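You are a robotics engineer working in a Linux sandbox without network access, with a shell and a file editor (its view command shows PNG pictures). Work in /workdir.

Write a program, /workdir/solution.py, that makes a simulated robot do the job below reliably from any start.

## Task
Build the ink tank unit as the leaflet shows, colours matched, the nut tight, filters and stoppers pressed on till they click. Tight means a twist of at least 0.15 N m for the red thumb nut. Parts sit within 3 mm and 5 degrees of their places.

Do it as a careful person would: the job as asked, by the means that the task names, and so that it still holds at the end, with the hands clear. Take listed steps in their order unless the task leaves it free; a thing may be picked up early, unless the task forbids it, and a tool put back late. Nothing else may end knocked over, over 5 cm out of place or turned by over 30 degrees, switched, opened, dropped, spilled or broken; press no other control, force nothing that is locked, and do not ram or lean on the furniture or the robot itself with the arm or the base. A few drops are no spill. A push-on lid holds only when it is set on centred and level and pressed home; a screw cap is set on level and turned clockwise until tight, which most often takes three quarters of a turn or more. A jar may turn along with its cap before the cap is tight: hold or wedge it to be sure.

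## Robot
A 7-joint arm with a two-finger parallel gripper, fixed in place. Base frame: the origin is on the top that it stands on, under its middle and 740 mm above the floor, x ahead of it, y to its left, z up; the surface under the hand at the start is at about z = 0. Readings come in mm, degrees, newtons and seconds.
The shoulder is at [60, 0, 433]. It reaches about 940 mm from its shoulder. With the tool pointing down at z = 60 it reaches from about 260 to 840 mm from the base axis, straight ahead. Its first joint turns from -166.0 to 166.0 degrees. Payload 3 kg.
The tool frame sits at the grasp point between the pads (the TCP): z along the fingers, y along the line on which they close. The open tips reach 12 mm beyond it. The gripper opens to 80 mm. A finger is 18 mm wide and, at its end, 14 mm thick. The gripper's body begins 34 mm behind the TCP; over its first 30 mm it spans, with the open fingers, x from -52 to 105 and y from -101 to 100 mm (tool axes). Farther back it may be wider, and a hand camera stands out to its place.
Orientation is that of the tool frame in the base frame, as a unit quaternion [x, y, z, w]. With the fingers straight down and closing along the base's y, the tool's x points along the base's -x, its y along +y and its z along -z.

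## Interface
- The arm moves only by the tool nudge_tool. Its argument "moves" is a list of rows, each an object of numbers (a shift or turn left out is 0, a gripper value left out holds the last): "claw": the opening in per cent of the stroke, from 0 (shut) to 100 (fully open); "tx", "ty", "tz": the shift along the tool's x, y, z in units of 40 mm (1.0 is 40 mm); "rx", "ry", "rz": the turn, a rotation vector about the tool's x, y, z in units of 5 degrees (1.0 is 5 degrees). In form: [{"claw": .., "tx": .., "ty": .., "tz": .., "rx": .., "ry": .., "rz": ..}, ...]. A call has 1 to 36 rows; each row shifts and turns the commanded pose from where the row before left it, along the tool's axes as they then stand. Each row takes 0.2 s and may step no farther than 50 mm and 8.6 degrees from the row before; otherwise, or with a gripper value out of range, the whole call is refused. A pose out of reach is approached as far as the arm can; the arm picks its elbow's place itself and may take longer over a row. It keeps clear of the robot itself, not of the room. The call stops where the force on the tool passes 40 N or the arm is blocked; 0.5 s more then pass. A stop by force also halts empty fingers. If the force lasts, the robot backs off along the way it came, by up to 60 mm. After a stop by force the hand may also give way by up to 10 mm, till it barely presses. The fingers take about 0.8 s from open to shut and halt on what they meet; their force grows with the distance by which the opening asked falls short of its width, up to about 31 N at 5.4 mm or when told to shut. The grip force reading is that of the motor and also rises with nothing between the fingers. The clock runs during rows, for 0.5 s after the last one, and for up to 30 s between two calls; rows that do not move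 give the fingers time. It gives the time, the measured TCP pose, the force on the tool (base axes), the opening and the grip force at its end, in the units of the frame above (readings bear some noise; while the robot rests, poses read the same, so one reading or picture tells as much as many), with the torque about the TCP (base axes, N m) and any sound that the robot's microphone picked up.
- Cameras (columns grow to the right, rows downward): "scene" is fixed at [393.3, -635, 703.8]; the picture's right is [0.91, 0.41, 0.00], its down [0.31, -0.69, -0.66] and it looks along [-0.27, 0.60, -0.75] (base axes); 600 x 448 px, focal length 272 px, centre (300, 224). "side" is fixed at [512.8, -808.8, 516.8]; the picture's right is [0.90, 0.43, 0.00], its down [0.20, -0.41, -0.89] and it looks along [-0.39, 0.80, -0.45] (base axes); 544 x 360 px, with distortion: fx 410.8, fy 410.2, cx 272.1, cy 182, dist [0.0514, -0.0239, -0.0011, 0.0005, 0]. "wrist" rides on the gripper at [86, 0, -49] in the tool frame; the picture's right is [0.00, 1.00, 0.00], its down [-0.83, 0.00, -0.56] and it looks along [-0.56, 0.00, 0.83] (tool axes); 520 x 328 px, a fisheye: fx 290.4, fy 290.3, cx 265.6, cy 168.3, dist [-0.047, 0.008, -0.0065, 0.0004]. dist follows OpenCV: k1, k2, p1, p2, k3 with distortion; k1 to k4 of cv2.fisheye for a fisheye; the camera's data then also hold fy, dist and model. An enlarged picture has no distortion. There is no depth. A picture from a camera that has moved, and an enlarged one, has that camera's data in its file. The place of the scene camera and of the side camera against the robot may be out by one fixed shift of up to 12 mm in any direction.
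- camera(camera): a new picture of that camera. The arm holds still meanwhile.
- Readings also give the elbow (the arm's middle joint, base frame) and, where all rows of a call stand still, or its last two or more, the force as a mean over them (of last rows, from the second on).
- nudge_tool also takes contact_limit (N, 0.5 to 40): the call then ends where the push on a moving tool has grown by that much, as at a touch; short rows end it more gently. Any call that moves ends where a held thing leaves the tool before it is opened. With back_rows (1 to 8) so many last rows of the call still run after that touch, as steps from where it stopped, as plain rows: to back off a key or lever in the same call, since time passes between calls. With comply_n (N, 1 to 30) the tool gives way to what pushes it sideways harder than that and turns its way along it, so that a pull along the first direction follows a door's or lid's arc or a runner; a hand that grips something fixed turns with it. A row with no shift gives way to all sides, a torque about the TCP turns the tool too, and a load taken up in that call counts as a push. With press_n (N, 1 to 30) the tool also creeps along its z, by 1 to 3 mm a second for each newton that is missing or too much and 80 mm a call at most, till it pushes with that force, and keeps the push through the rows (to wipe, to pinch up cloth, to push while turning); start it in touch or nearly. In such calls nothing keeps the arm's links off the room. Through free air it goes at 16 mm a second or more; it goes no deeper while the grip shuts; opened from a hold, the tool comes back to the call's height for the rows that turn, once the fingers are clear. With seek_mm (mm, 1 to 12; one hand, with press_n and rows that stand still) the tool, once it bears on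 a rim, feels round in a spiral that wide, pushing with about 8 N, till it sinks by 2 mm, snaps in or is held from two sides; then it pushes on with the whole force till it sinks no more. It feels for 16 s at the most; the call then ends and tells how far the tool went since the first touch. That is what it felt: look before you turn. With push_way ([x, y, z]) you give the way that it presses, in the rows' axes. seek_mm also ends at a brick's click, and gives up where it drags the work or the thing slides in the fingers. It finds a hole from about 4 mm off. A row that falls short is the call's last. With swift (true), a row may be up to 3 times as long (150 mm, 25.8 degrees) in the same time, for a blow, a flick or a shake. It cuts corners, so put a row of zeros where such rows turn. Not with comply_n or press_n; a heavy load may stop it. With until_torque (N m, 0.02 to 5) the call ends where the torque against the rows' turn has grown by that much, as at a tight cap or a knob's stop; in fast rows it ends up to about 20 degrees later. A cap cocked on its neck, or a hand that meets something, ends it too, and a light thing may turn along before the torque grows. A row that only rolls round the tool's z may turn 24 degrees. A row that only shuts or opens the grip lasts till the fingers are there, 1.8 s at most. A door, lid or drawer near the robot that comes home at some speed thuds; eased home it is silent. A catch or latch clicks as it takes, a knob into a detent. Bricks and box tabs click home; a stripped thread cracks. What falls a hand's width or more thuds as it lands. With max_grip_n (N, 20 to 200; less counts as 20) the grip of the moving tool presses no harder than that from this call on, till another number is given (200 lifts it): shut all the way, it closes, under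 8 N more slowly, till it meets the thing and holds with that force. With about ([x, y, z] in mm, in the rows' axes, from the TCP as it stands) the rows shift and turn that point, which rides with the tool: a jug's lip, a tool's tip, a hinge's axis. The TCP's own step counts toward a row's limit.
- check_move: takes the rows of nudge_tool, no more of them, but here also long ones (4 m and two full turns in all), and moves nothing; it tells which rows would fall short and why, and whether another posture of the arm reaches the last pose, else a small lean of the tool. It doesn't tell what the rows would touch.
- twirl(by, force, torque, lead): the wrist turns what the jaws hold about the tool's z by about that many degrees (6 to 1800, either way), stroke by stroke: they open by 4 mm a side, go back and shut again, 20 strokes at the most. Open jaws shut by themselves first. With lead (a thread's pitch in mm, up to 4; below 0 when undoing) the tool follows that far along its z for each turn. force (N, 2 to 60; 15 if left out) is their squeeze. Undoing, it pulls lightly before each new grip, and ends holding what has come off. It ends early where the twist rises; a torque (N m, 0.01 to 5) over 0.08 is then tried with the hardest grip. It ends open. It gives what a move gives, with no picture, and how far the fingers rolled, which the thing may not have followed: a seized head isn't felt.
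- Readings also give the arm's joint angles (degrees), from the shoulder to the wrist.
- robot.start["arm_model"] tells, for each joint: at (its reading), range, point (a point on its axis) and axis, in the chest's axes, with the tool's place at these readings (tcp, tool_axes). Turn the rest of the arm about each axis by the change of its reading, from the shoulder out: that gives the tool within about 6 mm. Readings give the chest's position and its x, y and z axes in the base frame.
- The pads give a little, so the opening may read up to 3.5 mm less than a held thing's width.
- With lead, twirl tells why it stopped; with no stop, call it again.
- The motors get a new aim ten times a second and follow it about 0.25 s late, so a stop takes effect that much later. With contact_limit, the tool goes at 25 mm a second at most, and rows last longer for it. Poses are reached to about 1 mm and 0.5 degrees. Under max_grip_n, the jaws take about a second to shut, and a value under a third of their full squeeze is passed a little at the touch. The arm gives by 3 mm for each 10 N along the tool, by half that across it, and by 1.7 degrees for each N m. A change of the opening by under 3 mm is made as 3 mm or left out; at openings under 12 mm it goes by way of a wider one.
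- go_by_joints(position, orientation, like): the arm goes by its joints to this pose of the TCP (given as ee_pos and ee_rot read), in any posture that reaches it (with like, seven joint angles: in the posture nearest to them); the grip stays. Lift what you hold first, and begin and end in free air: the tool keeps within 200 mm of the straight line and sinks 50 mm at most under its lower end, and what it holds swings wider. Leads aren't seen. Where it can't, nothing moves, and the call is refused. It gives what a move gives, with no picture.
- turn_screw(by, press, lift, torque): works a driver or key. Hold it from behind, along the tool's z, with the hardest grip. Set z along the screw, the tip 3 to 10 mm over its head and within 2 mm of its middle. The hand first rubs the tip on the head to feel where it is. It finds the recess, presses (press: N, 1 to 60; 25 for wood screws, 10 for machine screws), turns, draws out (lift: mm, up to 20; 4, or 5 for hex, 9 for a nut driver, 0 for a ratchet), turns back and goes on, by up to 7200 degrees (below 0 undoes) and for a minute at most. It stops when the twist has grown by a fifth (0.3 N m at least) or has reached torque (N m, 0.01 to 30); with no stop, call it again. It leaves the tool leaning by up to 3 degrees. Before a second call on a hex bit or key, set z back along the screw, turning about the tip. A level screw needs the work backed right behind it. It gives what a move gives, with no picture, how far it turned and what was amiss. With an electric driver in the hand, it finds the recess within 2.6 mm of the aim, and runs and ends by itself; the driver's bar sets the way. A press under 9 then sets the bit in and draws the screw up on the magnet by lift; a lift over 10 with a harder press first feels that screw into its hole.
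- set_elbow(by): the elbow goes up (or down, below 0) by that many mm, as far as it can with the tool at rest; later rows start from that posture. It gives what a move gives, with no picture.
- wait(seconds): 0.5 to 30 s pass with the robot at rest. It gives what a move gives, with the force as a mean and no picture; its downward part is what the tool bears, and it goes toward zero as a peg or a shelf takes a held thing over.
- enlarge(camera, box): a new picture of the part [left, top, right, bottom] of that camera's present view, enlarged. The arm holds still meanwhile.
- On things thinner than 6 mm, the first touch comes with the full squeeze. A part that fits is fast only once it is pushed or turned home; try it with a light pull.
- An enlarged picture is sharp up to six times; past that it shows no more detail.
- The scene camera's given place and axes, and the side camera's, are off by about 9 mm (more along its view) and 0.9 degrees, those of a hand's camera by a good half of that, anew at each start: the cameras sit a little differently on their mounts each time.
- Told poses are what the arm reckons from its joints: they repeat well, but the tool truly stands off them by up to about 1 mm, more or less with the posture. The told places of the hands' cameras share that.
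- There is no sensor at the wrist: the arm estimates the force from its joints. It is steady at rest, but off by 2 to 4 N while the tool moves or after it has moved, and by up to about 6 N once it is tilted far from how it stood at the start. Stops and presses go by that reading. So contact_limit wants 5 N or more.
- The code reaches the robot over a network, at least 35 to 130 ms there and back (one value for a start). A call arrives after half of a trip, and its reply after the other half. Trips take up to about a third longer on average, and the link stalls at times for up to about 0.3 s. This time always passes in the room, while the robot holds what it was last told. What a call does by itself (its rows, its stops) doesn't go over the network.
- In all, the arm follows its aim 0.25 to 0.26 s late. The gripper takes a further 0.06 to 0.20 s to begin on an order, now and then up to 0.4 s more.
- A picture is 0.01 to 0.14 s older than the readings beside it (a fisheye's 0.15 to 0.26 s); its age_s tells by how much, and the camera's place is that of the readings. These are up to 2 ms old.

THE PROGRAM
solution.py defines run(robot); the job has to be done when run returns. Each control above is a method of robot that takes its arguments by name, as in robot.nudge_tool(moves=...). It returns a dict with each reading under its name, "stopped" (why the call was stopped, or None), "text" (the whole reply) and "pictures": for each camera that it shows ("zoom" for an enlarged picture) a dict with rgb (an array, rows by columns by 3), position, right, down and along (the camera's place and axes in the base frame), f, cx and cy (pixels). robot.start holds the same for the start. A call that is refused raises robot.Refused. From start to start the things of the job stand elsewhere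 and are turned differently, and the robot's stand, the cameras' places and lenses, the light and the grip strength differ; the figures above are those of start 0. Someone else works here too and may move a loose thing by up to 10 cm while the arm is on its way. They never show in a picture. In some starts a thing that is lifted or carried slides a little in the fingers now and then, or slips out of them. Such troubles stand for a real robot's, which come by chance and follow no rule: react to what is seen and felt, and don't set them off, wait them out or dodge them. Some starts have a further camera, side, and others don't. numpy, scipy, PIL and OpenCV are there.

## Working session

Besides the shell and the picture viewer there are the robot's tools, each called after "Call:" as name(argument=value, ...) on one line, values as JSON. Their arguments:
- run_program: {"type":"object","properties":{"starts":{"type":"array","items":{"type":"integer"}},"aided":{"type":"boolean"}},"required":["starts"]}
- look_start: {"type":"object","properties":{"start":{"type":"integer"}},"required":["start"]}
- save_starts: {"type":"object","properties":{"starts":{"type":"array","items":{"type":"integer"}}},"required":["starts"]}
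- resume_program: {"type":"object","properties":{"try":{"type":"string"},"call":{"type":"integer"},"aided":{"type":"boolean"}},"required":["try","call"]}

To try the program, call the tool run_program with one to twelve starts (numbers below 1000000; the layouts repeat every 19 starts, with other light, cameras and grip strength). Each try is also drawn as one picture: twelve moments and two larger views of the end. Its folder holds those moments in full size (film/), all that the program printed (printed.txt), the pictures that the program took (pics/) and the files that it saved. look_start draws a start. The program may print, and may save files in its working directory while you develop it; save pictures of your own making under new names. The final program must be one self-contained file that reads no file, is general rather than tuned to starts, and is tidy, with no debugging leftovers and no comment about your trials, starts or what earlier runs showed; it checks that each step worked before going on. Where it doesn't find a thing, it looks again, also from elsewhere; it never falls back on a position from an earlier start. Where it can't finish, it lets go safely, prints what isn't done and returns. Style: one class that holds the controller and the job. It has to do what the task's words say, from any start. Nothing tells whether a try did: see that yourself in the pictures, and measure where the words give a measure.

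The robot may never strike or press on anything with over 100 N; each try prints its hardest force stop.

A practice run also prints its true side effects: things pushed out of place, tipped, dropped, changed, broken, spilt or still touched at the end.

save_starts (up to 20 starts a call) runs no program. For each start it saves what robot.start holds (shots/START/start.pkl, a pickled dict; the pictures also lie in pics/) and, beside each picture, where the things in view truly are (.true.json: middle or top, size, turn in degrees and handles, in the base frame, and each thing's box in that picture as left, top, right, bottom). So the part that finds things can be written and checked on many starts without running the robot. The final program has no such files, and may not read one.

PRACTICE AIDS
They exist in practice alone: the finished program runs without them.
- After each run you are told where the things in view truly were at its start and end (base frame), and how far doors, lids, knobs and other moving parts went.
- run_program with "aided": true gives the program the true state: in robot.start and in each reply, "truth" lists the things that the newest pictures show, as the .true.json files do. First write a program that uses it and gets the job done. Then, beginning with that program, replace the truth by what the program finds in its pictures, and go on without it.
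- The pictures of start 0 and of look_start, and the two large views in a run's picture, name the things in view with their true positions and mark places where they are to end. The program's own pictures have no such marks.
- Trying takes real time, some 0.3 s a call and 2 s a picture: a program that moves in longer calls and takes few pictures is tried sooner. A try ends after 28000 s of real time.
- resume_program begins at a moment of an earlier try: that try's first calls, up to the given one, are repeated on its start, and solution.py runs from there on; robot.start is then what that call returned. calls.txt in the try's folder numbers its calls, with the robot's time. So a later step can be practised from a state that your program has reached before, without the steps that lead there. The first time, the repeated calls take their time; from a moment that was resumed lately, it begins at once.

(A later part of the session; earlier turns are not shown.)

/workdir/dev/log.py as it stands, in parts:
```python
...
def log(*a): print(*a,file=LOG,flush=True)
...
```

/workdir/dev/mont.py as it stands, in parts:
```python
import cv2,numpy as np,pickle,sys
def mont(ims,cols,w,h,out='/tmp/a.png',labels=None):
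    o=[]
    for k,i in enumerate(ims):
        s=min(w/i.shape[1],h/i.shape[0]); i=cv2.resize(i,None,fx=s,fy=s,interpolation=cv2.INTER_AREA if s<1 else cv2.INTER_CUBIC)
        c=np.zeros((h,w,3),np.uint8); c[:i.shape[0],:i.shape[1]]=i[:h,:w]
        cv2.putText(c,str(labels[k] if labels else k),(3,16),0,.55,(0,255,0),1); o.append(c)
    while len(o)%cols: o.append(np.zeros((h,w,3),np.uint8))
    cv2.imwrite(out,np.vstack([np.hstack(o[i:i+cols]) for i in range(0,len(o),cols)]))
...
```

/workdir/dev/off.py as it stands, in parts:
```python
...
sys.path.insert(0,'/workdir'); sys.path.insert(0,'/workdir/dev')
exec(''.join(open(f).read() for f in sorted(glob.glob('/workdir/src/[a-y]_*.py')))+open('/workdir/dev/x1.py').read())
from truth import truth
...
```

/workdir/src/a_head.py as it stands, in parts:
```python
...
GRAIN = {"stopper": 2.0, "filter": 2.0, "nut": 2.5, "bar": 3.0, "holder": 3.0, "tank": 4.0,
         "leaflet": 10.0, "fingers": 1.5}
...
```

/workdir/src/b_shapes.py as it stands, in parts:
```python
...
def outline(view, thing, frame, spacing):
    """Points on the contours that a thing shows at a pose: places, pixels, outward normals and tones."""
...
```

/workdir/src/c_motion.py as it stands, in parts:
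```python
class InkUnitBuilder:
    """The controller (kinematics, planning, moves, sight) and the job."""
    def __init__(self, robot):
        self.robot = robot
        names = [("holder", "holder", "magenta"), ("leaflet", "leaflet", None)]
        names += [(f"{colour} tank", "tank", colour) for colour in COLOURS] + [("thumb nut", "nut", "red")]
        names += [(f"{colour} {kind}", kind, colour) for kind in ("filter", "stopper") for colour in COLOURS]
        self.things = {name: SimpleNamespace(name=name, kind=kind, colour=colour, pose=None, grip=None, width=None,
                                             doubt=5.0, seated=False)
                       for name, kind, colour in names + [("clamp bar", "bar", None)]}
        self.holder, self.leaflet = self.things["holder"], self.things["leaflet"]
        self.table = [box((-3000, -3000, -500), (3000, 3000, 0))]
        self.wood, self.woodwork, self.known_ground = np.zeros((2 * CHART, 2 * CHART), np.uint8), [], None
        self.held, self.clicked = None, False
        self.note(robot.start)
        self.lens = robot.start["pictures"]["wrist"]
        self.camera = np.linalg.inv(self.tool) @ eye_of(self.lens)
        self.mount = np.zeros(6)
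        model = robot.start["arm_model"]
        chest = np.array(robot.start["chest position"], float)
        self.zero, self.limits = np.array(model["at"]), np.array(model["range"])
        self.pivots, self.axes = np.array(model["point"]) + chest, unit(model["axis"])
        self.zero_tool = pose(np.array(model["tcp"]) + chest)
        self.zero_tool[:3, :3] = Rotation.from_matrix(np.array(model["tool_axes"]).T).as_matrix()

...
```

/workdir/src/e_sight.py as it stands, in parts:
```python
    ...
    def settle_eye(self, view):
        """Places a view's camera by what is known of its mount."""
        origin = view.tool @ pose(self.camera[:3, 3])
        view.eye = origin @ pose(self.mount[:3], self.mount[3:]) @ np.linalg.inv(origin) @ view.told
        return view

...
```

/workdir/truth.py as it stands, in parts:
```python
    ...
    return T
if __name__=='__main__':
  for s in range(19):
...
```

View /workdir/runs/018_start3/film.png

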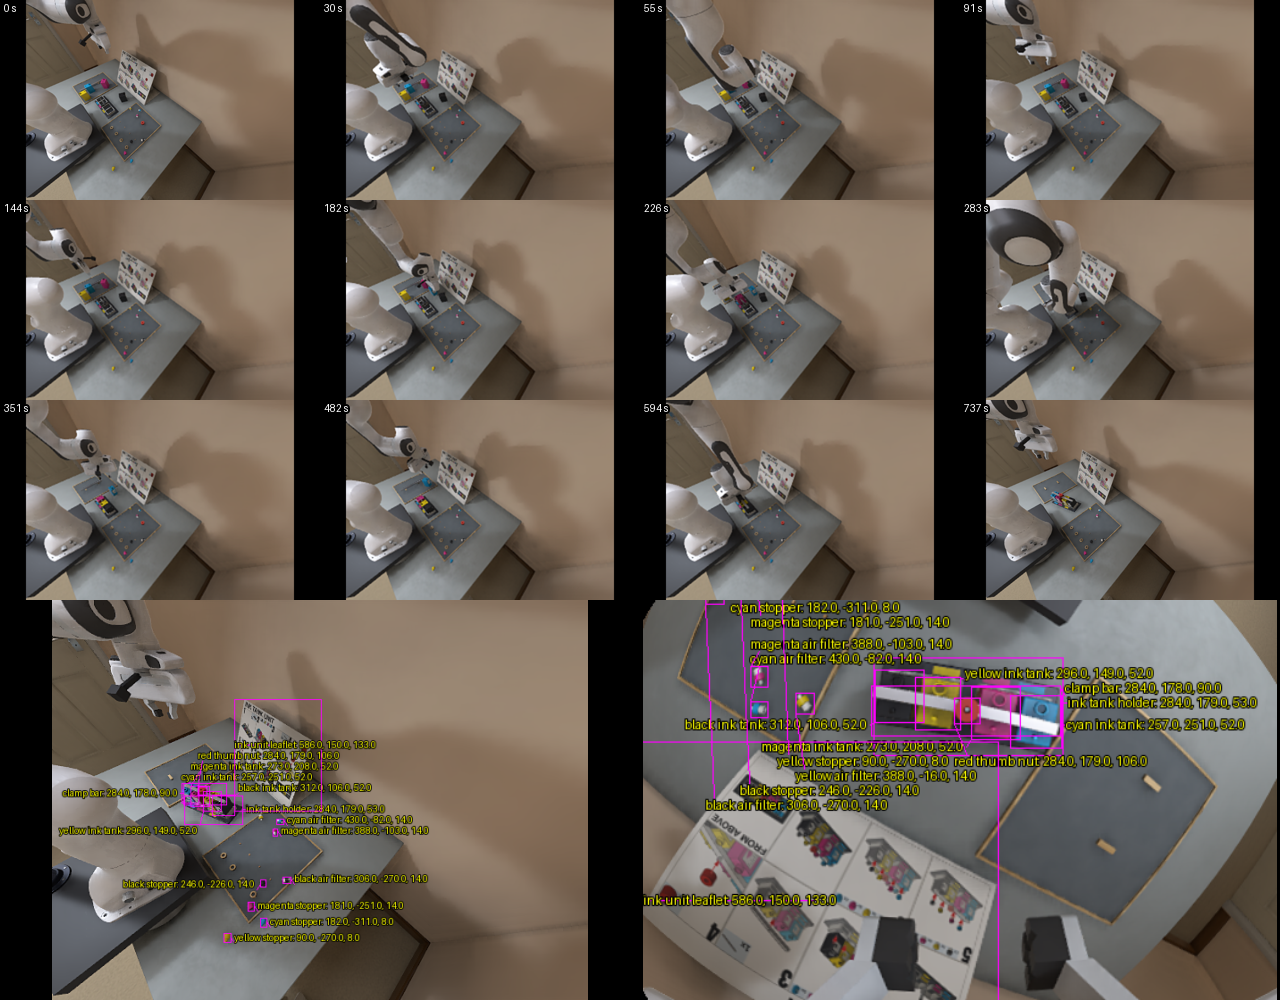

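```bash
cd /workdir && sed -n '405,420p' runs/018_start3/calls.txt | cut -c1-400; cat > dev/rp.py <<'EOF'
"""replay helper: load fits.pkl of a run"""
import sys,pickle,copy,numpy as np,cv2,glob,os
from types import SimpleNamespace
np.set_printoptions(precision=1,suppress=True,linewidth=200)
src=''.join(open(f).read() for f in sorted(glob.glob('/workdir/src/[a-y]_*.py')))
exec(compile(src,'sol','exec'),globals())
class Rb:
    class Refused(Exception): pass
def load(run):
    run=run if os.path.isdir(run) else glob.glob('/workdir/runs/'+run)[0]
    V,F,start=pickle.load(open(run+'/fits.pkl','rb'))
    return SimpleNamespace(V=V,F=F,start=start,dir=run)
def builder(R,i):
    r=Rb(); r.start=R.start; b=InkUnitBuilder(r); s=copy.deepcopy(R.F[i]['state'])
    for n,t in s['things'].items(): vars(b.things[n]).update(vars(t))
    b.held=s['held'] and b.things[s['held']]
    for k in('mount','tool','joints','gap','known_ground'): setattr(b,k,s[k])
    for j in sorted(range(len(R.F)),key=lambda j:abs(j-i)+0.1*(j>i)):
        if 'woodwork' in R.F[j]: b.woodwork=R.F[j]['woodwork']; break
    return b
def view(R,b,k):
    d=R.V[k]; rgb=cv2.imdecode(d['png'],1)
    v=SimpleNamespace(logs=np.log(cv2.GaussianBlur(rgb.astype(np.float32),(0,0),0.8)+12),blurred={},rgb=rgb,id=k,**{q:d[q] for q in('told','tool','hand','f','centre')})
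    return b.settle_eye(v)
def overlay(b,v,items,h=420):
    im=np.ascontiguousarray(v.rgb[...,::-1]).copy()
    for (t,P),c in zip(items,[(0,255,0),(255,0,255),(0,255,255),(255,255,0)]*9):
        o=outline(v,t,P,0.8*GRAIN[t.kind]/2)
        for p in o.pixels: cv2.circle(im,(int(round(p[0])),int(round(p[1]))),1,c,-1)
    return cv2.resize(im,(int(im.shape[1]*h/im.shape[0]),h),interpolation=cv2.INTER_AREA)
def sheet(ims,cols=3,path='/tmp/a.png'):
    w=max(i.shape[1] for i in ims); h=max(i.shape[0] for i in ims); rows=-(-len(ims)//cols)
    S=np.zeros((rows*h,cols*w,3),np.uint8)
    for k,i in enumerate(ims): S[k//cols*h:k//cols*h+i.shape[0],k%cols*w:k%cols*w+i.shape[1]]=i
    cv2.imwrite(path,S)
def show(R,ids,cols=3,h=380):
    ims=[]
    for i in ids:
        f=R.F[i]; b=builder(R,i); t=b.things[f['name']]
        for k in f['views'][:3]:
            im=overlay(b,view(R,b,k),[(t,f['pose'])] if f['pose'] is not None else [],h); cv2.putText(im,'%d %s'%(i,f['name']),(5,18),0,0.6,(255,255,255),2); ims.append(im)
    sheet(ims,cols)
if __name__=='__main__':
    show(load(sys.argv[1]),[int(a) for a in sys.argv[2:]])
EOF
python3 - <<'EOF'
import sys; sys.path.insert(0,'/workdir/dev')
from rp import *
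for run in ('018_start3','018_start0','018_start1','017_start4'):
    R=load(run)
    for i,f in enumerate(R.F):
        if f['name']=='thumb nut' and f.get('tag') in('check_grip','height_on_seat'):
            b=builder(R,i); print(run,i,f['tag'],b.joints,b.tool[:3,3],b.tool[:3,0].round(2).tolist(),b.tool[:3,2].round(3).tolist())
print(b.limits)
EOF
```

```text
405 631.7 s enlarge
406 632.8 s wait
407 632.9 s enlarge
408 634.2 s nudge_tool
409 637.0 s nudge_tool
410 642.8 s nudge_tool
411 679.2 s twirl
412 705.7 s twirl
413 715.4 s twirl
414 716.1 s twirl
415 716.6 s twirl
416 717.8 s twirl
417 718.4 s wait
418 719.6 s nudge_tool
419 723.6 s go_by_joints
420 724.3 s wait
018_start3 140 check_grip [  12.3   18.5   34.4  153.3  139.2  -15.  -115.1] [265.5 150.1 149.3] [-0.94, -0.35, 0.01] [-0.009, 0.004, -1.0]
018_start0 154 check_grip [  25.6   13.2  -25.4  160.5 -143.    -9.8 -120.9] [265.5  48.8 149.2] [0.09, 1.0, 0.0] [-0.007, 0.005, -1.0]
018_start0 159 height_on_seat [  31.6   10.6  -34.4  163.3 -135.7  -10.3   52.6] [265.5  49.9 158.1] [-0.15, -0.99, -0.02] [0.011, 0.02, -1.0]
018_start0 160 height_on_seat [  31.6   10.6  -34.4  163.3 -135.7  -10.3   52.6] [265.5  49.9 158.1] [-0.15, -0.99, -0.02] [0.011, 0.02, -1.0]
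018_start0 161 height_on_seat [  31.6   10.6  -34.4  163.3 -135.7  -10.3   52.6] [265.5  49.9 158.1] [-0.15, -0.99, -0.02] [0.011, 0.02, -1.0]
018_start0 162 height_on_seat [  31.6   10.6  -34.4  163.3 -135.7  -10.3   52.6] [265.5  49.9 158.1] [-0.15, -0.99, -0.02] [0.011, 0.02, -1.0]
018_start1 145 check_grip [  26.8   22.9   -0.6  138.1   -1.    19.1 -116.7] [499.2 216.  148.6] [0.81, -0.59, 0.01] [0.001, -0.009, -1.0]
018_start1 150 height_on_seat [ 39.8  22.2 -11.7 138.3  11.3  20.6  52.3] [498.1 215.4 156. ] [-0.83, 0.56, -0.0] [-0.001, -0.01, -1.0]
018_start1 151 height_on_seat [ 39.8  22.2 -11.7 138.3  11.3  20.6  52.3] [498.1 215.4 156. ] [-0.83, 0.56, -0.0] [-0.001, -0.01, -1.0]
018_start1 152 height_on_seat [ 39.8  22.2 -11.7 138.3  11.3  20.6  52.3] [498.1 215.4 156. ] [-0.83, 0.56, -0.0] [-0.001, -0.01, -1.0]
018_start1 153 height_on_seat [ 39.8  22.2 -11.7 138.3  11.3  20.6  52.3] [498.1 215.4 156. ] [-0.83, 0.56, -0.0] [-0.001, -0.01, -1.0]
017_start4 97 check_grip [  35.1   17.4    2.4  149.    -1.4   13.8 -116.2] [399.4 265.2 148.6] [0.91, -0.42, -0.01] [-0.005, 0.003, -1.0]
017_start4 100 height_on_seat [ 51.8  16.4 -11.7 148.9   7.7  15.8  46.9] [399.7 265.1 156.5] [-0.97, 0.24, -0.01] [0.003, -0.025, -1.0]
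017_start4 101 height_on_seat [ 51.8  16.4 -11.7 148.9   7.7  15.8  46.9] [399.7 265.1 156.5] [-0.97, 0.24, -0.01] [0.003, -0.025, -1.0]
017_start4 102 height_on_seat [ 51.8  16.4 -11.7 148.9   7.7  15.8  46.9] [399.7 265.1 156.5] [-0.97, 0.24, -0.01] [0.003, -0.025, -1.0]
017_start4 103 height_on_seat [ 51.8  16.4 -11.7 148.9   7.7  15.8  46.9] [399.7 265.1 156.5] [-0.97, 0.24, -0.01] [0.003, -0.025, -1.0]
[[-164.  164.]
 [ -99.   99.]
 [-164.  164.]
 [   6.  174.]
 [-164.  164.]
 [ -33.  179.]
 [-209.  119.]]
```

```bash
cd /workdir && grep -n -E "^==|RECOVER|NO ROUTE|REFUSED|take[0-9]|laid|stopped: |passed its" runs/018_start0/log.txt | cut -c1-230 | head -70
```

```text
23:== cyan tank call 69 t 101 cpu 41
29:  take26 cost 9.2 w 50 tool z [-0.0, 0.24, -0.97] at [268.7 238.9  80.5] part in hand [-17.2   0.   72.2] 0.1s
34:   #93 go_by_joints REFUSED it found no way there; nothing moved
35:  RECOVER the arm didn't get to where it was going
38:  laid
39:== magenta tank call 100 t 183 cpu 43
45:  take33 cost 3.8 w 50 tool z [-0.2, 0.14, -0.97] at [358.6 146.4  74.5] part in hand [-17.2   0.   72.2] 0.2s
50:   #122 go_by_joints REFUSED it found no way there; nothing moved
51:  RECOVER the arm didn't get to where it was going
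54:  laid
55:== yellow tank call 129 t 230 cpu 45
61:  take40 cost 4.8 w 50 tool z [0.0, -0.24, -0.97] at [194.5 240.1  80.5] part in hand [17.2  0.  72.2] 0.1s
81:== black tank call 168 t 287 cpu 48
86:  take55 cost 3.7 w 50 tool z [-0.12, -0.21, -0.97] at [364.9  28.2  69.5] part in hand [-16.   -0.   67.3] 0.1s
91:   #191 go_by_joints REFUSED it found no way there; nothing moved
92:  RECOVER the arm didn't get to where it was going
95:  laid
96:== cyan tank call 197 t 334 cpu 50
101:  take61 cost 3.0 w 50 tool z [-0.21, -0.12, -0.97] at [304.6 249.5  75.5] part in hand [-16.    0.   67.3] 0.1s
106:   #216 go_by_joints REFUSED it found no way there; nothing moved
107:  RECOVER the arm didn't get to where it was going
110:  laid
111:== magenta tank call 223 t 373 cpu 51
116:  take67 cost 3.4 w 50 tool z [-0.24, 0.0, -0.97] at [381.3 129.4  74.5] part in hand [-17.2   0.   72.2] 0.1s
121:   #245 go_by_joints REFUSED it found no way there; nothing moved
122:  RECOVER the arm didn't get to where it was going
125:  laid
126:== black tank call 252 t 421 cpu 53
130:  take72 cost 3.4 w 50 tool z [-0.24, 0.0, -0.97] at [385.2  10.6  69.5] part in hand [16.  -0.  67.3] 0.1s
149:== cyan tank call 283 t 467 cpu 56
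153:  take86 cost 3.0 w 50 tool z [-0.21, -0.12, -0.97] at [265.9 290.9  75.5] part in hand [-16.   -0.   67.3] 0.2s
158:   #305 go_by_joints REFUSED it found no way there; nothing moved
159:  RECOVER the arm didn't get to where it was going
162:  laid
163:== magenta tank call 312 t 513 cpu 58
167:  take91 cost 3.3 w 50 tool z [-0.24, -0.0, -0.97] at [386.2 129.7  74.5] part in hand [-17.2   0.   72.2] 0.1s
195:== cyan tank call 343 t 574 cpu 61
198:  take113 cost 3.0 w 50 tool z [-0.21, -0.12, -0.97] at [268.1 290.9  75.5] part in hand [-16.   -0.   67.3] 0.1s
203:   #364 go_by_joints REFUSED it found no way there; nothing moved
204:  RECOVER the arm didn't get to where it was going
207:  laid
208:== cyan tank call 370 t 617 cpu 63
211:  take117 cost 2.9 w 50 tool z [-0.24, -0.0, -0.97] at [385.6 250.8  75.5] part in hand [-16.    0.   67.3] 0.2s
240:== clamp bar call 399 t 662 cpu 66
243:  take139 cost 2.5 w 13 tool z [-0.0, -0.0, -1.0] at [286.1 360.   22.6] part in hand [ 0.  -0.   4.3] 0.1s
263:== thumb nut call 431 t 709 cpu 68
266:  take152 cost 4.5 w 25 tool z [0.0, 0.0, -1.0] at [ 333.2 -305.6   20.9] part in hand [ 0.  -0.  14.6] 0.1s
281:   #462 twirl {'by': 1080} [265.6  50.2 112.8] F [0.5 2.9 1.3] gap 37.3 strokes: 3 | stopped: the twist at the wrist rose to the torque asked for 
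289:== cyan filter call 468 t 906 cpu 69
292:  take165 None 0.2s
293:  take166 cost 2.6 w 17 tool z [0.0, 0.0, -1.0] at [ 394.9 -313.2   19.1] part in hand [-14.    0.    4.3] 1.1s
300:  laid
301:== cyan filter call 490 t 941 cpu 72
304:  take170 cost 5.3 w 17 tool z [-0.0, 0.62, -0.79] at [ 348.1 -234.1   22. ] part in hand [ 9.8  0.  16.7] 0.4s
309:   #507 go_by_joints REFUSED it found no way there; nothing moved
310:  RECOVER the arm didn't get to where it was going
313:  laid
314:== magenta filter call 513 t 971 cpu 73
317:  take174 cost 8.7 w 17 tool z [0.54, -0.29, -0.79] at [ 327.9 -325.8   22. ] part in hand [ 8.2 -0.  15.5] 0.4s
332:== yellow filter call 544 t 1019 cpu 75
335:  take182 cost 10.6 w 17 tool z [-0.35, -0.53, -0.78] at [ 359.  -154.8   25.5] part in hand [ 7.6 -1.1 19.4] 0.4s
348:== black filter call 574 t 1062 cpu 77
351:  take190 cost 5.4 w 17 tool z [-0.24, 0.57, -0.79] at [ 418.4 -240.3   22. ] part in hand [ 9.8 -0.  16.7] 0.2s
356:   #594 go_by_joints REFUSED it found no way there; nothing moved
357:  RECOVER the arm didn't get to where it was going
360:  laid
361:== cyan filter call 600 t 1098 cpu 78
364:  take194 cost 11.6 w 17 tool z [-0.17, 0.61, -0.78] at [ 349.8 -233.7   25.5] part in hand [ 6.   1.1 18.2] 0.2s
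369:   #617 go_by_joints {} [ 451.4 -162.8  261.6] F [-0.5 -0.3 -2.3] gap 0.0 heard: thud | stopped: the held thing left the tool 'thud'
370:  RECOVER the arm didn't get to where it was going
```

```bash
cd /workdir && grep -n -E "^==|RECOVER|NO ROUTE|REFUSED|take[0-9]|laid|stopped: |passed its" runs/018_start3/log.txt | cut -c1-230 | head -52; echo; sed -n '/== cyan tank/,$p' runs/018_start2/log.txt | grep -v -E "height_on_seat|sight_unit|watch_tanks" | cut -c1-230 | head -75
```

```text
23:== cyan tank call 69 t 103 cpu 45
28:  take25 cost 2.8 w 50 tool z [-0.02, -0.24, -0.97] at [256.2 394.   75.5] part in hand [-16.   -0.   67.3] 0.2s
33:   #91 go_by_joints REFUSED it found no way there; nothing moved
34:  RECOVER the arm didn't get to where it was going
37:  laid
38:== magenta tank call 100 t 185 cpu 47
44:  take32 cost 4.2 w 50 tool z [-0.46, 0.4, -0.79] at [379.5 352.5  74.9] part in hand [-40.6   0.   55.3] 0.3s
67:== yellow tank call 138 t 232 cpu 50
71:  take49 cost 4.9 w 50 tool z [-0.0, 0.24, -0.97] at [194.5 339.   75.5] part in hand [16.  -0.  67.3] 0.2s
100:== black tank call 174 t 286 cpu 53
104:  take72 cost 3.1 w 50 tool z [-0.11, -0.21, -0.97] at [407.8 104.2  69.5] part in hand [-16.   -0.   67.3] 0.2s
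124:== cyan tank call 207 t 333 cpu 56
127:  take85 cost 2.9 w 50 tool z [-0.24, -0.0, -0.97] at [386.6 230.   69.5] part in hand [-16.    0.   67.3] 0.1s
132:   #227 go_by_joints {} [380.3 272.3 159.2] F [2.1 1.7 0. ] gap 0.0 stopped: the held thing left the tool 
133:  RECOVER the arm didn't get to where it was going
134:== cyan tank call 229 t 368 cpu 57
139:  take91 None 0.0s
140:  take92 cost 3.2 w 50 tool z [-0.0, -0.0, -1.0] at [374.3 165.8  23.6] part in hand [66.   0.   3.3] 0.4s
145:   #254 go_by_joints {} [390.8 180.4  92.6] F [ 3.2  0.6 -0.8] gap 1.6 stopped: the held thing left the tool 
146:  RECOVER the arm didn't get to where it was going
147:== cyan tank call 256 t 409 cpu 61
150:  take96 None 0.0s
151:  take97 cost 2.8 w 50 tool z [-0.0, -0.0, -1.0] at [382.1 182.   23.6] part in hand [66.   0.   3.3] 0.3s
156:   #272 go_by_joints {} [396.  214.7 143.3] F [ 0.6  0.3 -0.1] gap 0.0 heard: thud | stopped: the held thing left the tool 'thud'
157:  RECOVER the arm didn't get to where it was going
158:== cyan tank call 274 t 439 cpu 63
161:  take101 None 0.0s
162:  take102 cost 4.0 w 50 tool z [0.01, -0.47, -0.88] at [395.4 241.6  23.2] part in hand [58.3  0.  34.3] 0.4s
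169:  laid
170:== cyan tank call 296 t 476 cpu 65
173:  take106 cost 2.7 w 50 tool z [-0.21, -0.12, -0.97] at [401.1 360.5  75.5] part in hand [-16.    0.   67.3] 0.2s
178:   #312 go_by_joints {} [437.9 325.8 139.2] F [1.4 0.4 0. ] gap 0.0 stopped: the held thing left the tool 
179:  RECOVER the arm didn't get to where it was going
180:== cyan tank call 314 t 502 cpu 66
185:  take112 cost 4.2 w 50 tool z [0.24, -0.65, -0.72] at [393.3 442.7  28.7] part in hand [47.5  0.  49.1] 0.0s
205:== clamp bar call 351 t 557 cpu 70
208:  take125 cost 2.3 w 13 tool z [-0.0, -0.0, -1.0] at [285.9 459.9  22.1] part in hand [-0.   0.   4.3] 0.1s
228:== thumb nut call 382 t 597 cpu 72
231:  take138 cost 2.7 w 25 tool z [0.0, 0.0, -1.0] at [ 378.7 -177.2   20.9] part in hand [ 0.  -0.  14.6] 0.6s
243:   #412 twirl {'by': 1080} [261.2 153.9 113. ] F [-8.3  1.3 20.5] gap 23.7 stops so far: 1, the hardest at 49 N | stopped: the force on the tool passed its limit at 49 N (the readings are from after the stop) 
244:   #413 twirl {'by': 1080} [249.3 159.1 107.2] F [ 1.8 -3.7  3.3] gap 23.7 stops so far: 2, the hardest at 61 N | stopped: the force on the tool passed its limit at 61 N (the readings are from after the stop) 
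245:   #414 twirl {'by': 1080} [249.8 159.5 108.3] F [ 2.9 -4.7 -1.5] gap 23.7 stops so far: 3, the hardest at 61 N | stopped: the force on the tool passed its limit at 52 N (the readings are from after the stop) 
246:   #415 twirl {'by': 1080} [250.7 160.4 107.7] F [  1.9   2.2 -14.4] gap 23.7 stops so far: 4, the hardest at 117 N | stopped: the force on the tool passed its limit at 117 N (the readings are from after the stop) 
247:   #416 twirl {'by': 1080} [252.1 160.6 107.9] F [  2.    1.2 -10.6] gap 23.7 stops so far: 5, the hardest at 133 N | stopped: the force on the tool passed its limit at 133 N (the readings are from after the stop) 
248:   #417 twirl {'by': 1080} [256.  161.8 107.2] F [ 8.1  5.8 -1.5] gap 23.7 stops so far: 6, the hardest at 157 N | stopped: the force on the tool passed its limit at 157 N (the readings are from after the stop) 
249:  RECOVER the nut doesn't get tight
250:   #418 wait {} [255.1 161.9 109. ] F [-2.6 -3.3 -5.3] gap 23.7 stops so far: 7, the hardest at 159 N | stopped: the force on the tool passed its limit at 159 N (the readings are from after the stop) 
251:   #419 nudge_tool {} [259.5 163.  108.2] F [ 1.5  0.  -4.1] gap 23.7 stops so far: 8, the hardest at 159 N | stopped in row 1: the force on the tool passed its limit at 96 N (the readings are from after the stop) 
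252:   #420 go_by_joints {} [270.1 167.5 108.7] F [-1.5 -4.6 -4.3] gap 23.7 stops so far: 9, the hardest at 159 N | stopped: the force on the tool passed its limit at 94 N (the readings are from after the stop) 
253:  RECOVER None
254:   #421 wait {} [273.5 170.  107.5] F [13.1  6.1 11.2] gap 23.7 stops so far: 10, the hardest at 159 N | stopped: the force on the tool passed its limit at 116 N (the readings are from after the stop) 
255:   #422 nudge_tool {} [274.7 170.5 108.8] F [-1.7 -0.9 -1.4] gap 23.7 stops so far: 11, the hardest at 159 N | stopped in row 1: the force on the tool passed its limit at 84 N (the readings are from after the stop) 

== cyan tank call 66 t 94 cpu 41
  sight22 examine cyan tank ['0.80/8.9', '0.80/8.7', '0.66/5.8'] [268.7 238.9  42.1] axis [-0.  0.  1.] err [-0.3 -1.1 -1.9] 1.3s
  fit23 examine cyan tank share 0.74 ev 7.4 moved [-0.4 -0.4 -0. ] [ 0. -0.  0.] err [-0.7 -1.6 -0.2]
  sight27 examine black tank ['0.77/4.3', '0.71/3.8', '0.50/1.6'] [275.7 105.9  26.5] axis [-0. -1. -0.] err [-140.3 -137.1  -21.5] 1.2s
  fit28 examine black tank share 0.77 ev 4.3 moved [ 0.  -0.1  0. ] [0. 0. 0.] err [-140.3 -137.1  -21.7]
  take29 cost 6.8 w 50 tool z [0.0, 0.0, -1.0] at [268.3 238.4  80.6] part in hand [-0.  -0.  74.3] 0.1s
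  fit30 pick cyan tank share 0.53 ev 2.0 moved [ 0.7  2.3 -0. ] [0.  0.  0.7] err [ 0.1  0.8 -0.2]
   #93 nudge_tool {'contact_limit': 7.0} [269.5 241.   80.6] F [ 1.2 -0.2 -0.7] gap 58.0  
  lower left 0.0
   #94 nudge_tool {} [269.6 241.   80.6] F [ 1.  -0.3 -0.5] gap 49.3  
  fit31 check_grip cyan tank share 0.86 ev 6.1 moved [-0.2 -1.3 -1.2] [-0.8  0.3 -0.3] err [-0.3  0.1 -1. ]
   #108 nudge_tool {'contact_limit': 7.0} [265.9 128.4 107.1] F [ 2.2  0.5 -1.4] gap 49.3  
  lower left 0.8
   #109 nudge_tool {'press_n': 12.0, 'seek_mm': 4} [264.6 128.2  85.2] F [10.9  0.9  5.2] gap 49.3 the tool went since the first touch: [-1.1, -0.6, 0.2] 
  set_on left -0.8
  height -1.731379366768417
== magenta tank call 113 t 210 cpu 45
  sight40 examine magenta tank ['0.78/8.7', '0.78/8.5', '0.69/6.2'] [404.7 138.9  36.3] axis [0. 0. 1.] err [-0.3 -1.1 -1.7] 1.2s
  fit41 examine magenta tank share 0.73 ev 7.4 moved [-0.3 -0.2 -0. ] [ 0.  -0.   0.1] err [-0.6 -1.3 -0.2]
  take44 cost 3.7 w 50 tool z [0.03, -0.24, -0.97] at [404.3 139.5  74.5] part in hand [-17.2  -0.   72.2] 0.2s
  fit45 pick magenta tank share 0.56 ev 2.5 moved [ 0.4 -0.4 -0. ] [ 0.  -0.  -0.5] err [-0.2 -1.7 -0.2]
   #132 nudge_tool {'contact_limit': 7.0} [405.1 139.   74. ] F [ 1.6  0.2 -0.2] gap 58.3  
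  lower left -0.5
   #133 nudge_tool {} [405.  139.4  74.3] F [ 2.9  1.1 -1.2] gap 49.3  
  fit46 check_grip magenta tank share 0.79 ev 5.0 moved [ 0.5  0.  -1.1] [ 0.4 -0.4  0.5] err [-1.4 -0.6 -0.6]
  fit47 check_grip magenta tank share 0.74 ev 4.4 moved [ 0.5  0.5 -1. ] [-0.7 -0.3  0.5] err [-1.4 -0.1 -0.6]
  fit48 check_grip magenta tank share 0.79 ev 5.0 moved [ 0.5  0.  -1.1] [ 0.5 -0.4  0.6] err [-1.4 -0.6 -0.6]
  fit49 check_grip magenta tank share 0.74 ev 4.4 moved [ 0.5  0.4 -1. ] [-0.7 -0.3  0.5] err [-1.4 -0.1 -0.5]
  fit50 check_grip magenta tank share 0.40 ev -0.0 moved [ 0.7 -6.6  3.5] [-3.7  0.1  0. ] err [-1.3 -1.9  4.4]
  fit51 check_grip magenta tank share 0.74 ev 4.3 moved [ 0.5  6.2 -1.6] [ 9.3 -0.3  0.4] err [-1.4 -0.1 -0.6]
  fit52 check_grip magenta tank share 0.19 ev -2.6 moved [ 1.  -7.9  0.8] [-5.3 -0.5 -0.7] err [-0.9  2.7  3.5]
  fit53 check_grip magenta tank share 0.72 ev 4.0 moved [ 0.5 12.8 -3.6] [21.4 -0.1  0.7] err [-1.4 -0.2 -0.6]
  fit54 check_grip magenta tank share 0.20 ev -2.5 moved [  1.4 -12.7  -3.5] [-17.5  -0.7  -1.1] err [-0.6  6.5  4.3]
  fit55 check_grip magenta tank share 0.17 ev -3.0 moved [0.2 3.7 3.9] [-5.4 -0.4 -0.5] err [ -1.6 -15.3  11.1]
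   #144 nudge_tool {'contact_limit': 7.0} [265.3  81.9 104.2] F [ 2.8 -0.7 -0.5] gap 49.3  
  lower left -0.6
   #145 nudge_tool {'contact_limit': 7.0} [265.4  81.8  84.2] F [0.7 1.9 0.1] gap 49.3  
  lower left 0.7
  set_on left -0.3
  height 0.06399217884270136
== yellow tank call 149 t 263 cpu 49
  sight64 examine yellow tank ['0.85/9.9', '0.85/9.9', '0.67/6.2'] [193.9 238.4  41.8] axis [-0. -0.  1.] err [-1.1 -1.6 -2.2] 1.1s
  fit65 examine yellow tank share 0.75 ev 7.8 moved [-0.4  1.  -0. ] [-0.  -0.   0.1] err [-1.4 -0.6 -0.2]
  take67 cost 4.4 w 50 tool z [0.0, -0.24, -0.97] at [193.6 240.2  80.5] part in hand [-17.2  -0.   72.2] 0.2s
  fit68 pick yellow tank share 0.58 ev 2.8 moved [ 1.6 -1.6 -0. ] [ 0.  0. -0.] err [ 0.2 -2.2 -0.2]
   #168 nudge_tool {'contact_limit': 7.0} [195.4 238.5  80.2] F [ 2.  -0.5 -0.3] gap 58.3  
  lower left -0.3
   #169 nudge_tool {} [195.4 238.5  80.1] F [ 2.  -0.4 -0.3] gap 49.3  
   #173 go_by_joints REFUSED it found no way there; nothing moved
  RECOVER the arm didn't get to where it was going
   #177 nudge_tool {'contact_limit': 7.0} [385.4 251.   98.7] F [ 0.8 -0.3 -0.1] gap 49.3 stopped in row 5: the force on the tool changed by as much as was asked 
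  lower left 28.0
  laid
== black tank call 179 t 307 cpu 51
  sight69 examine black tank ['0.73/3.3', '0.70/2.6', '0.68/2.4'] [283.2 107.2  15.3] axis [ 0.  1. -0.] err [-142.8 -119.8  -32.7] 0.7s
  fit70 examine black tank share 0.54 ev 1.5 moved [-2.3  1.6 -0. ] [-0.   0.   0.1] err [-145.1 -118.2  -22.7]
  take72 None 0.0s
  RECOVER I find no way to take the black tank
== yellow tank call 193 t 326 cpu 52
  sight73 examine yellow tank ['0.71/6.6', '0.71/6.6', '0.52/2.7'] [385.  252.   42.4] axis [-0. -0.  1.] err [ 0.  -1.  -1.6] 1.0s
  fit74 examine yellow tank share 0.65 ev 5.3 moved [-0.1 -0.3 -0. ] [ 0.  -0.   0.1] err [-0.1 -1.3 -0.2]
  sight76 examine black tank ['0.28/-1.5', '0.26/-1.6', '0.27/-1.8'] [285.6 100.2  21.8] axis [ 0.3 -1.  -0. ] err [-139.4 -134.6  -26.3] 0.9s
  sight77 locate black tank ['0.85/3.1', '0.84/3.0', '0.84/3.0'] [265.   -9.   21.2] axis [-0. -1.  0.] err [-161.1 -244.   -26.8] 4.8s
  sight78 examine black tank ['0.61/2.9', '0.60/2.8', '0.50/1.4'] [279.6 -21.9  19. ] axis [-1.  0. -0.] err [-150.4 -252.9  -29.1] 1.1s
  fit79 examine black tank share 0.51 ev 1.6 moved [ 0.1 -0.2 -0. ] [0.  0.  0.1] err [-150.3 -253.1  -27.7]
  take80 cost 3.7 w 50 tool z [0.12, 0.21, -0.97] at [384.5 251.   75.5] part in hand [16.  -0.  67.3] 0.2s
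  fit81 pick yellow tank share 0.47 ev 1.0 moved [ 1.2  2.6 -0. ] [ 0.  -0.  -0.6] err [ 1.1  1.2 -0.2]
   #233 nudge_tool {'contact_limit': 7.0} [386.  253.2  94.4] F [ 1.8 -1.5  2.3] gap 58.3 stopped in row 7: the force on the tool changed by as much as was asked 
  lower left 18.9
  RECOVER something was in the way of the fingers at the yellow tank
== black tank call 235 t 391 cpu 61
  sight82 examine black tank ['0.40/0.0', '0.36/-0.8', '0.34/-1.3'] [267.1  -0.9  46.9] axis [ 0.  -0.2  1. ] err [-158.7 -233.7    2.8] 1.1s
  sight83 examine black tank ['0.71/5.3', '0.70/4.8', '0.69/4.6'] [267.6   0.4  19.6] axis [-0.  1. -0.] err [-158.4 -227.6  -28.5] 1.4s
  fit84 examine black tank share 0.29 ev -2.0 moved [ 0.9 -3.1 -0. ] [-0.  -0.   0.2] err [-157.5 -230.7  -25.4]
  take85 None 0.0s
```

```bash
cd /workdir && sed -n '124,186p' runs/018_start3/log.txt | cut -c1-200; grep -n -B6 -A14 "RECOVER the cyan" runs/018_start1/log.txt | cut -c1-200;  sed -n '1,22p' runs/018_start2/log.txt | cut -c1-200
```

```text
== cyan tank call 207 t 333 cpu 56
  sight83 examine cyan tank ['0.82/9.6', '0.82/9.4', '0.71/6.7'] [386.3 230.2  36.2] axis [ 0. -0.  1.] err [-0.7  0.2 -1.8] 1.0s
  fit84 examine cyan tank share 0.73 ev 7.5 moved [-0.5 -0.2 -0. ] [ 0.  -0.  -0.1] err [-1.2 -0.  -0.2]
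  take85 cost 2.9 w 50 tool z [-0.24, -0.0, -0.97] at [386.6 230.   69.5] part in hand [-16.    0.   67.3] 0.1s
  fit86 pick cyan tank share 0.58 ev 2.6 moved [ 0.8  0.  -0. ] [-0.   0.  -0.5] err [-0.4  0.  -0.2]
   #222 nudge_tool {'contact_limit': 7.0} [387.4 229.4  69.8] F [ 2.8 -2.3 -0.7] gap 58.0  
  lower left 0.3
   #223 nudge_tool {} [387.4 229.4  69.8] F [ 3.  -2.2 -0.8] gap 49.9  
   #227 go_by_joints {} [380.3 272.3 159.2] F [2.1 1.7 0. ] gap 0.0 stopped: the held thing left the tool 
  RECOVER the arm didn't get to where it was going
== cyan tank call 229 t 368 cpu 57
  sight87 examine cyan tank ['0.12/-5.9', '0.03/-5.9', '0.11/-6.4'] [346.  277.2  34.5] axis [-0. -0.  1.] err [-48.1  96.1  18.5] 1.0s
  sight88 locate cyan tank ['0.78/3.2', '0.75/3.0', '0.69/2.3'] [398.1 182.8  15.3] axis [-0.8 -0.6 -0. ] err [ 1.  -0.8 -4.7] 0.7s
  sight89 examine cyan tank ['0.89/9.6', '0.89/9.4', '0.79/7.2'] [396.9 183.4  18.2] axis [-0.8 -0.6  0. ] err [-0.2 -0.1 -1.8] 0.9s
  fit90 examine cyan tank share 0.73 ev 6.4 moved [-0.5  0.3 -0. ] [-0.  -0.  -0.1] err [-0.7  0.2  0.3]
  take91 None 0.0s
  take92 cost 3.2 w 50 tool z [-0.0, -0.0, -1.0] at [374.3 165.8  23.6] part in hand [66.   0.   3.3] 0.4s
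  fit93 pick cyan tank share 0.70 ev 3.5 moved [-1.3 -1.6 -0. ] [0. 0. 0.] err [-2.  -1.4  0.3]
   #250 nudge_tool {'contact_limit': 7.0} [373.1 164.2  23.8] F [1.6 0.9 0.8] gap 58.4  
  lower left 0.2
   #251 nudge_tool {} [373.1 164.2  23.9] F [1.6 0.9 0.8] gap 50.1  
   #254 go_by_joints {} [390.8 180.4  92.6] F [ 3.2  0.6 -0.8] gap 1.6 stopped: the held thing left the tool 
  RECOVER the arm didn't get to where it was going
== cyan tank call 256 t 409 cpu 61
  sight94 examine cyan tank ['0.83/8.2', '0.82/7.9', '0.75/6.2'] [410.4 186.6  18.3] axis [-1.  -0.1  0. ] err [-0.5  0.  -1.7] 0.9s
  fit95 examine cyan tank share 0.70 ev 5.6 moved [-0.2 -0.4 -0. ] [ 0.   0.  -0.3] err [-0.7 -0.4  0.3]
  take96 None 0.0s
  take97 cost 2.8 w 50 tool z [-0.0, -0.0, -1.0] at [382.1 182.   23.6] part in hand [66.   0.   3.3] 0.3s
  fit98 pick cyan tank share 0.66 ev 3.1 moved [-2.   0.3 -0. ] [ 0.  0. -0.] err [-2.7 -0.1  0.3]
   #268 nudge_tool {'contact_limit': 7.0} [380.1 182.5  23.6] F [ 2.3  0.2 -1. ] gap 58.4  
  lower left 0.0
   #269 nudge_tool {} [380.2 182.4  23.7] F [ 2.9  0.9 -1.1] gap 50.1  
   #272 go_by_joints {} [396.  214.7 143.3] F [ 0.6  0.3 -0.1] gap 0.0 heard: thud | stopped: the held thing left the tool 'thud'
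  RECOVER the arm didn't get to where it was going
== cyan tank call 274 t 439 cpu 63
  sight99 examine cyan tank ['0.81/6.7', '0.81/6.7', '0.69/4.9'] [396.2 211.8  18.8] axis [-0.  1. -0.] err [ 0.2 -0.2 -1.2] 0.9s
  fit100 examine cyan tank share 0.73 ev 5.4 moved [-0.2 -0.2 -0. ] [ 0.  -0.   0.1] err [-0.1 -0.5  0.3]
  take101 None 0.0s
  take102 cost 4.0 w 50 tool z [0.01, -0.47, -0.88] at [395.4 241.6  23.2] part in hand [58.3  0.  34.3] 0.4s
  fit103 pick cyan tank share 0.45 ev 0.5 moved [ 0.   0.4 -0. ] [ 0.  -0.   0.3] err [-0.  -0.1  0.3]
   #286 nudge_tool {'contact_limit': 7.0} [395.6 241.9  23.2] F [1.8 1.8 1.3] gap 57.7  
  lower left -0.0
   #287 nudge_tool {} [395.6 241.8  23.2] F [1.8 1.7 1.3] gap 49.9  
   #294 nudge_tool {'contact_limit': 7.0} [385.6 351.5  77. ] F [0.8 0.2 1.1] gap 49.9 stopped in row 13: the force on the tool changed by as much as was asked 
  lower left 9.0
  laid
== cyan tank call 296 t 476 cpu 65
  sight104 examine cyan tank ['0.81/9.2', '0.81/9.1', '0.70/6.4'] [400.2 360.4  41.5] axis [-0. -0.  1.] err [-0.8 -0.6 -2.5] 1.1s
  fit105 examine cyan tank share 0.70 ev 6.8 moved [ 0.1 -0.2 -0. ] [0.  0.  0.1] err [-0.6 -0.9 -0.2]
  take106 cost 2.7 w 50 tool z [-0.21, -0.12, -0.97] at [401.1 360.5  75.5] part in hand [-16.    0.   67.3] 0.2s
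  fit107 pick cyan tank share 0.56 ev 2.4 moved [-0.9 -0.2 -0. ] [-0.  -0.  -0.4] err [-1.5 -1.1 -0.2]
   #308 nudge_tool {'contact_limit': 7.0} [400.4 360.4  75. ] F [ 0.9 -0.6  1.2] gap 58.0  
  lower left -0.5
   #309 nudge_tool {} [400.5 360.3  75. ] F [ 1.  -1.7 -0.3] gap 49.9  
   #312 go_by_joints {} [437.9 325.8 139.2] F [1.4 0.4 0. ] gap 0.0 stopped: the held thing left the tool 
  RECOVER the arm didn't get to where it was going
== cyan tank call 314 t 502 cpu 66
  sight108 examine cyan tank ['0.10/-5.3', '0.16/-5.4', '0.08/-5.5'] [432.3 359.4  21.5] axis [ 0.7 -0.7 -0. ] err [ 32.  -61.5  -4.5] 1.1s
  sight109 locate cyan tank ['0.66/2.2', '0.65/2.1', '0.65/2.1'] [403.4 417.3  18.1] axis [ 0.4 -0.9 -0. ] err [ 1.9 -4.4 -8. ] 0.6s
  sight110 examine cyan tank ['0.90/9.2', '0.90/9.2', '0.73/6.2'] [404.5 414.1  24.6] axis [-0.4  0.9 -0. ] err [ 0.1 -0.1 -1.4] 0.9s
  fit111 examine cyan tank share 0.74 ev 6.3 moved [-0.4 -0.3 -0. ] [ 0.  -0.  -0.1] err [-0.3 -0.4  0.3]
  take112 cost 4.2 w 50 tool z [0.24, -0.65, -0.72] at [393.3 442.7  28.7] part in hand [47.5  0.  49.1] 0.0s
  fit113 pick cyan tank share 0.63 ev 2.7 moved [ 0.6 -1.1 -0. ] [-0. -0.  0.] err [ 0.3 -1.5  0.3]
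29-  take26 cost 3.4 w 50 tool z [-0.24, 0.0, -0.97] at [309.8 218.4  75.5] part in hand [-16.    0.   67.3] 0.2s
30-  fit27 pick cyan tank share 0.64 ev 3.3 moved [-0.6  0.6 -0. ] [-0.  -0.  -0.4] err [-1.5  0.1 -0.2]
31-   #67 nudge_tool {'contact_limit': 7.0} [309.6 219.2  76.3] F [ 1.5 -0.2  0.7] gap 58.0  
32-  lower left 0.8
33-   #68 nudge_tool {} [309.6 219.1  76.2] F [ 1.4 -0.1  0.9] gap 49.9  
34-   #70 nudge_tool {} [309.2 219.3 116.6] F [ 1.2 -0.4  0.2] gap 32.0 stopped in row 4: the held thing left the tool 
35:  RECOVER the cyan tank slipped out of the fingers
36-== magenta tank call 72 t 129 cpu 46
37-  sight28 examine magenta tank ['0.84/9.8', '0.84/9.8', '0.65/5.7'] [286.4 293.8  42.4] axis [0. 0. 1.] err [-0.6 -0.2 -1.6] 1.2s
38-  fit29 examine magenta tank share 0.75 ev 7.9 moved [-0.4 -0.2 -0. ] [ 0. -0. -0.] err [-1.  -0.5 -0.2]
39-  fit30 watch_tanks cyan tank share 0.79 ev 4.2 moved [1.2 0.4 3.9] [-0.1 -0.1  0.1] err [-0.7 -0.3 -2.3]
40-  fit31 watch_tanks yellow tank share 0.84 ev 4.3 moved [-0.4 -0.9 -0.3] [-1.1 -0.   0.8] err [-1.4 -0.7 -2.6]
41-  fit32 watch_tanks black tank share 0.00 ev -0.0 moved [0. 0. 0.] [ 0.  0. -0.] err [-1.1  0.1 -1.6]
42-  take33 cost 2.7 w 50 tool z [-0.0, 0.0, -1.0] at [286.  293.5  75.6] part in hand [-0.  -0.  69.3] 0.2s
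43-  fit34 pick magenta tank share 0.72 ev 4.3 moved [ 0.3  1.  -0. ] [-0.   0.   0.3] err [-0.7  0.5 -0.2]
44-   #86 nudge_tool {'contact_limit': 7.0} [286.1 295.   75.6] F [-0.4 -1.8  0.3] gap 58.4  
45-  lower left 0.0
46-   #87 nudge_tool {} [286.2 295.1  75.7] F [-0.4 -1.9  0.8] gap 49.7  
47-  fit35 check_grip magenta tank share 0.85 ev 6.7 moved [ 0.1  0.2 -1.5] [ 0.2 -1.2 -0.3] err [-1.  -0.1 -1.7]
48-  fit36 sight_unit holder share 0.90 ev 11.3 moved [-0.1  0.   0.4] [-0.  0.  0.] err [-0.6  0.1  0.2]
49-  fit37 sight_unit holder share 0.90 ev 11.3 moved [-0.1  0.   0.4] [-0.  0.  0.] err [-0.6  0.1  0.2]
fingers [-6.  -7.8 13.5 -0.   0.3 -0. ]
  sight0 get_bearings holder ['0.16/-5.3', '0.11/-6.1', '0.08/-7.8'] [ 586.1 -117.6   15. ] axis [-0.  0.  1.] err [ 320.1 -167.6   -0.5] 1.1s
  sight1 get_bearings holder ['0.77/9.0', '0.24/-3.2', '0.17/-5.6'] [267.4  50.   15.7] axis [0. 0. 1.] err [1.4 0.  0.2] 4.5s
  sight2 get_bearings leaflet ['0.86/5.0', '0.18/-1.5', '0.19/-2.7'] [493.7  48.6  -1.3] axis [ 0. -0.  1.]  3.5s
  fit3 get_bearings holder share 0.87 ev 11.6 moved [-1.7  0.   0.2] [-0.   0.  -0.1] err [-0.2  0.   0. ]
  fit4 get_bearings holder share 0.84 ev 14.8 moved [-0.7 -0.1  0.3] [ 0.   0.1 -0. ] err [-0.9 -0.1  0.1]
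  fit5 get_bearings holder share 0.85 ev 18.6 moved [-0.  -0.3  0.4] [0.  0.  0.1] err [-0.9 -0.5  0.2]
  fit6 get_bearings holder share 0.85 ev 21.3 moved [-0.2 -0.   0.4] [ 0.   0.  -0.1] err [-1.  -0.5  0.2]
  fit7 get_bearings holder share 0.86 ev 24.5 moved [ 0.1 -0.3  0.5] [-0.1 -0.1 -0. ] err [-0.9 -0.7  0.3]
  sight8 survey cyan tank ['0.82/8.0', '0.82/8.0', '0.59/3.7'] [268.5 238.6  41.4] axis [-0. -0.  1.] err [-0.5 -1.4 -2.6] 1.3s
  sight9 survey magenta tank ['0.76/4.4', '0.76/4.4', '0.64/2.7'] [404.5 139.3  37.1] axis [ 0. -0.  1.] err [-0.5 -0.7 -0.9] 0.9s
  sight10 survey yellow tank ['0.82/6.7', '0.82/6.6', '0.62/3.5'] [195.5 238.5  42.3] axis [-0.  0.  1.] err [ 0.5 -1.5 -1.7] 1.4s
  sight11 survey black tank ['0.50/1.3', '0.49/1.1', '0.48/1.1'] [294.2 136.   39.1] axis [ 0. -0.  1.] err [-121.7 -103.1   -4.9] 9.7s
  sight12 survey thumb nut ['0.87/4.1'] [ 362.6 -298.4   12.5] axis [-0.1 -0.   1. ] err [-0.4  0.6 -1.5] 0.1s
  sight13 survey cyan filter ['0.69/2.6', '0.33/-0.6', '0.32/-0.7'] [ 363.4 -242.9   12.6] axis [0.7 0.7 0.1] err [-1.   0.7 -2.4] 0.4s
  sight14 survey magenta filter ['0.73/3.3', '0.37/-0.3', '0.30/-0.6'] [ 284.4 -231.1   14.7] axis [-0.5 -0.9 -0. ] err [-0.4  0.4 -0.3] 0.4s
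  sight15 survey yellow filter ['0.67/2.4', '0.38/-0.2', '0.36/-0.4'] [360.4  16.6   8.2] axis [-1.  -0.1  0. ] err [-0.1 -0.4 -0.8] 0.5s
  sight16 survey black filter ['0.76/3.3', '0.44/0.4', '0.42/0.2'] [ 418.  -232.3   12.7] axis [-0.4 -0.9  0. ] err [-0.8  0.1 -2.3] 4.8s
  sight17 survey cyan stopper ['0.67/2.0', '0.57/1.2', '0.55/1.0'] [ 214.6 -395.7    8.1] axis [1.  0.3 0.1] err [-0.6  0.9  0. ] 0.2s
  sight18 survey magenta stopper ['0.69/1.5', '0.51/0.5', '0.27/-0.6'] [  19.5 -161.3    9.4] axis [-0.9 -0.3  0. ] err [-0.3  0.1  1.4] 0.2s
  sight19 survey yellow stopper ['0.72/2.3', '0.60/1.4', '0.59/1.3'] [ 227.  -324.8   13.5] axis [-0.9  0.4  0.1] err [-0.8  0.7 -0.7] 0.3s
  sight20 survey black stopper ['0.51/0.6', '0.37/-0.2', '0.36/-0.3'] [300.6 243.9  10.2] axis [ 0.2  1.  -0.1] err [126.3 415.7  -3.7] 3.5s
```

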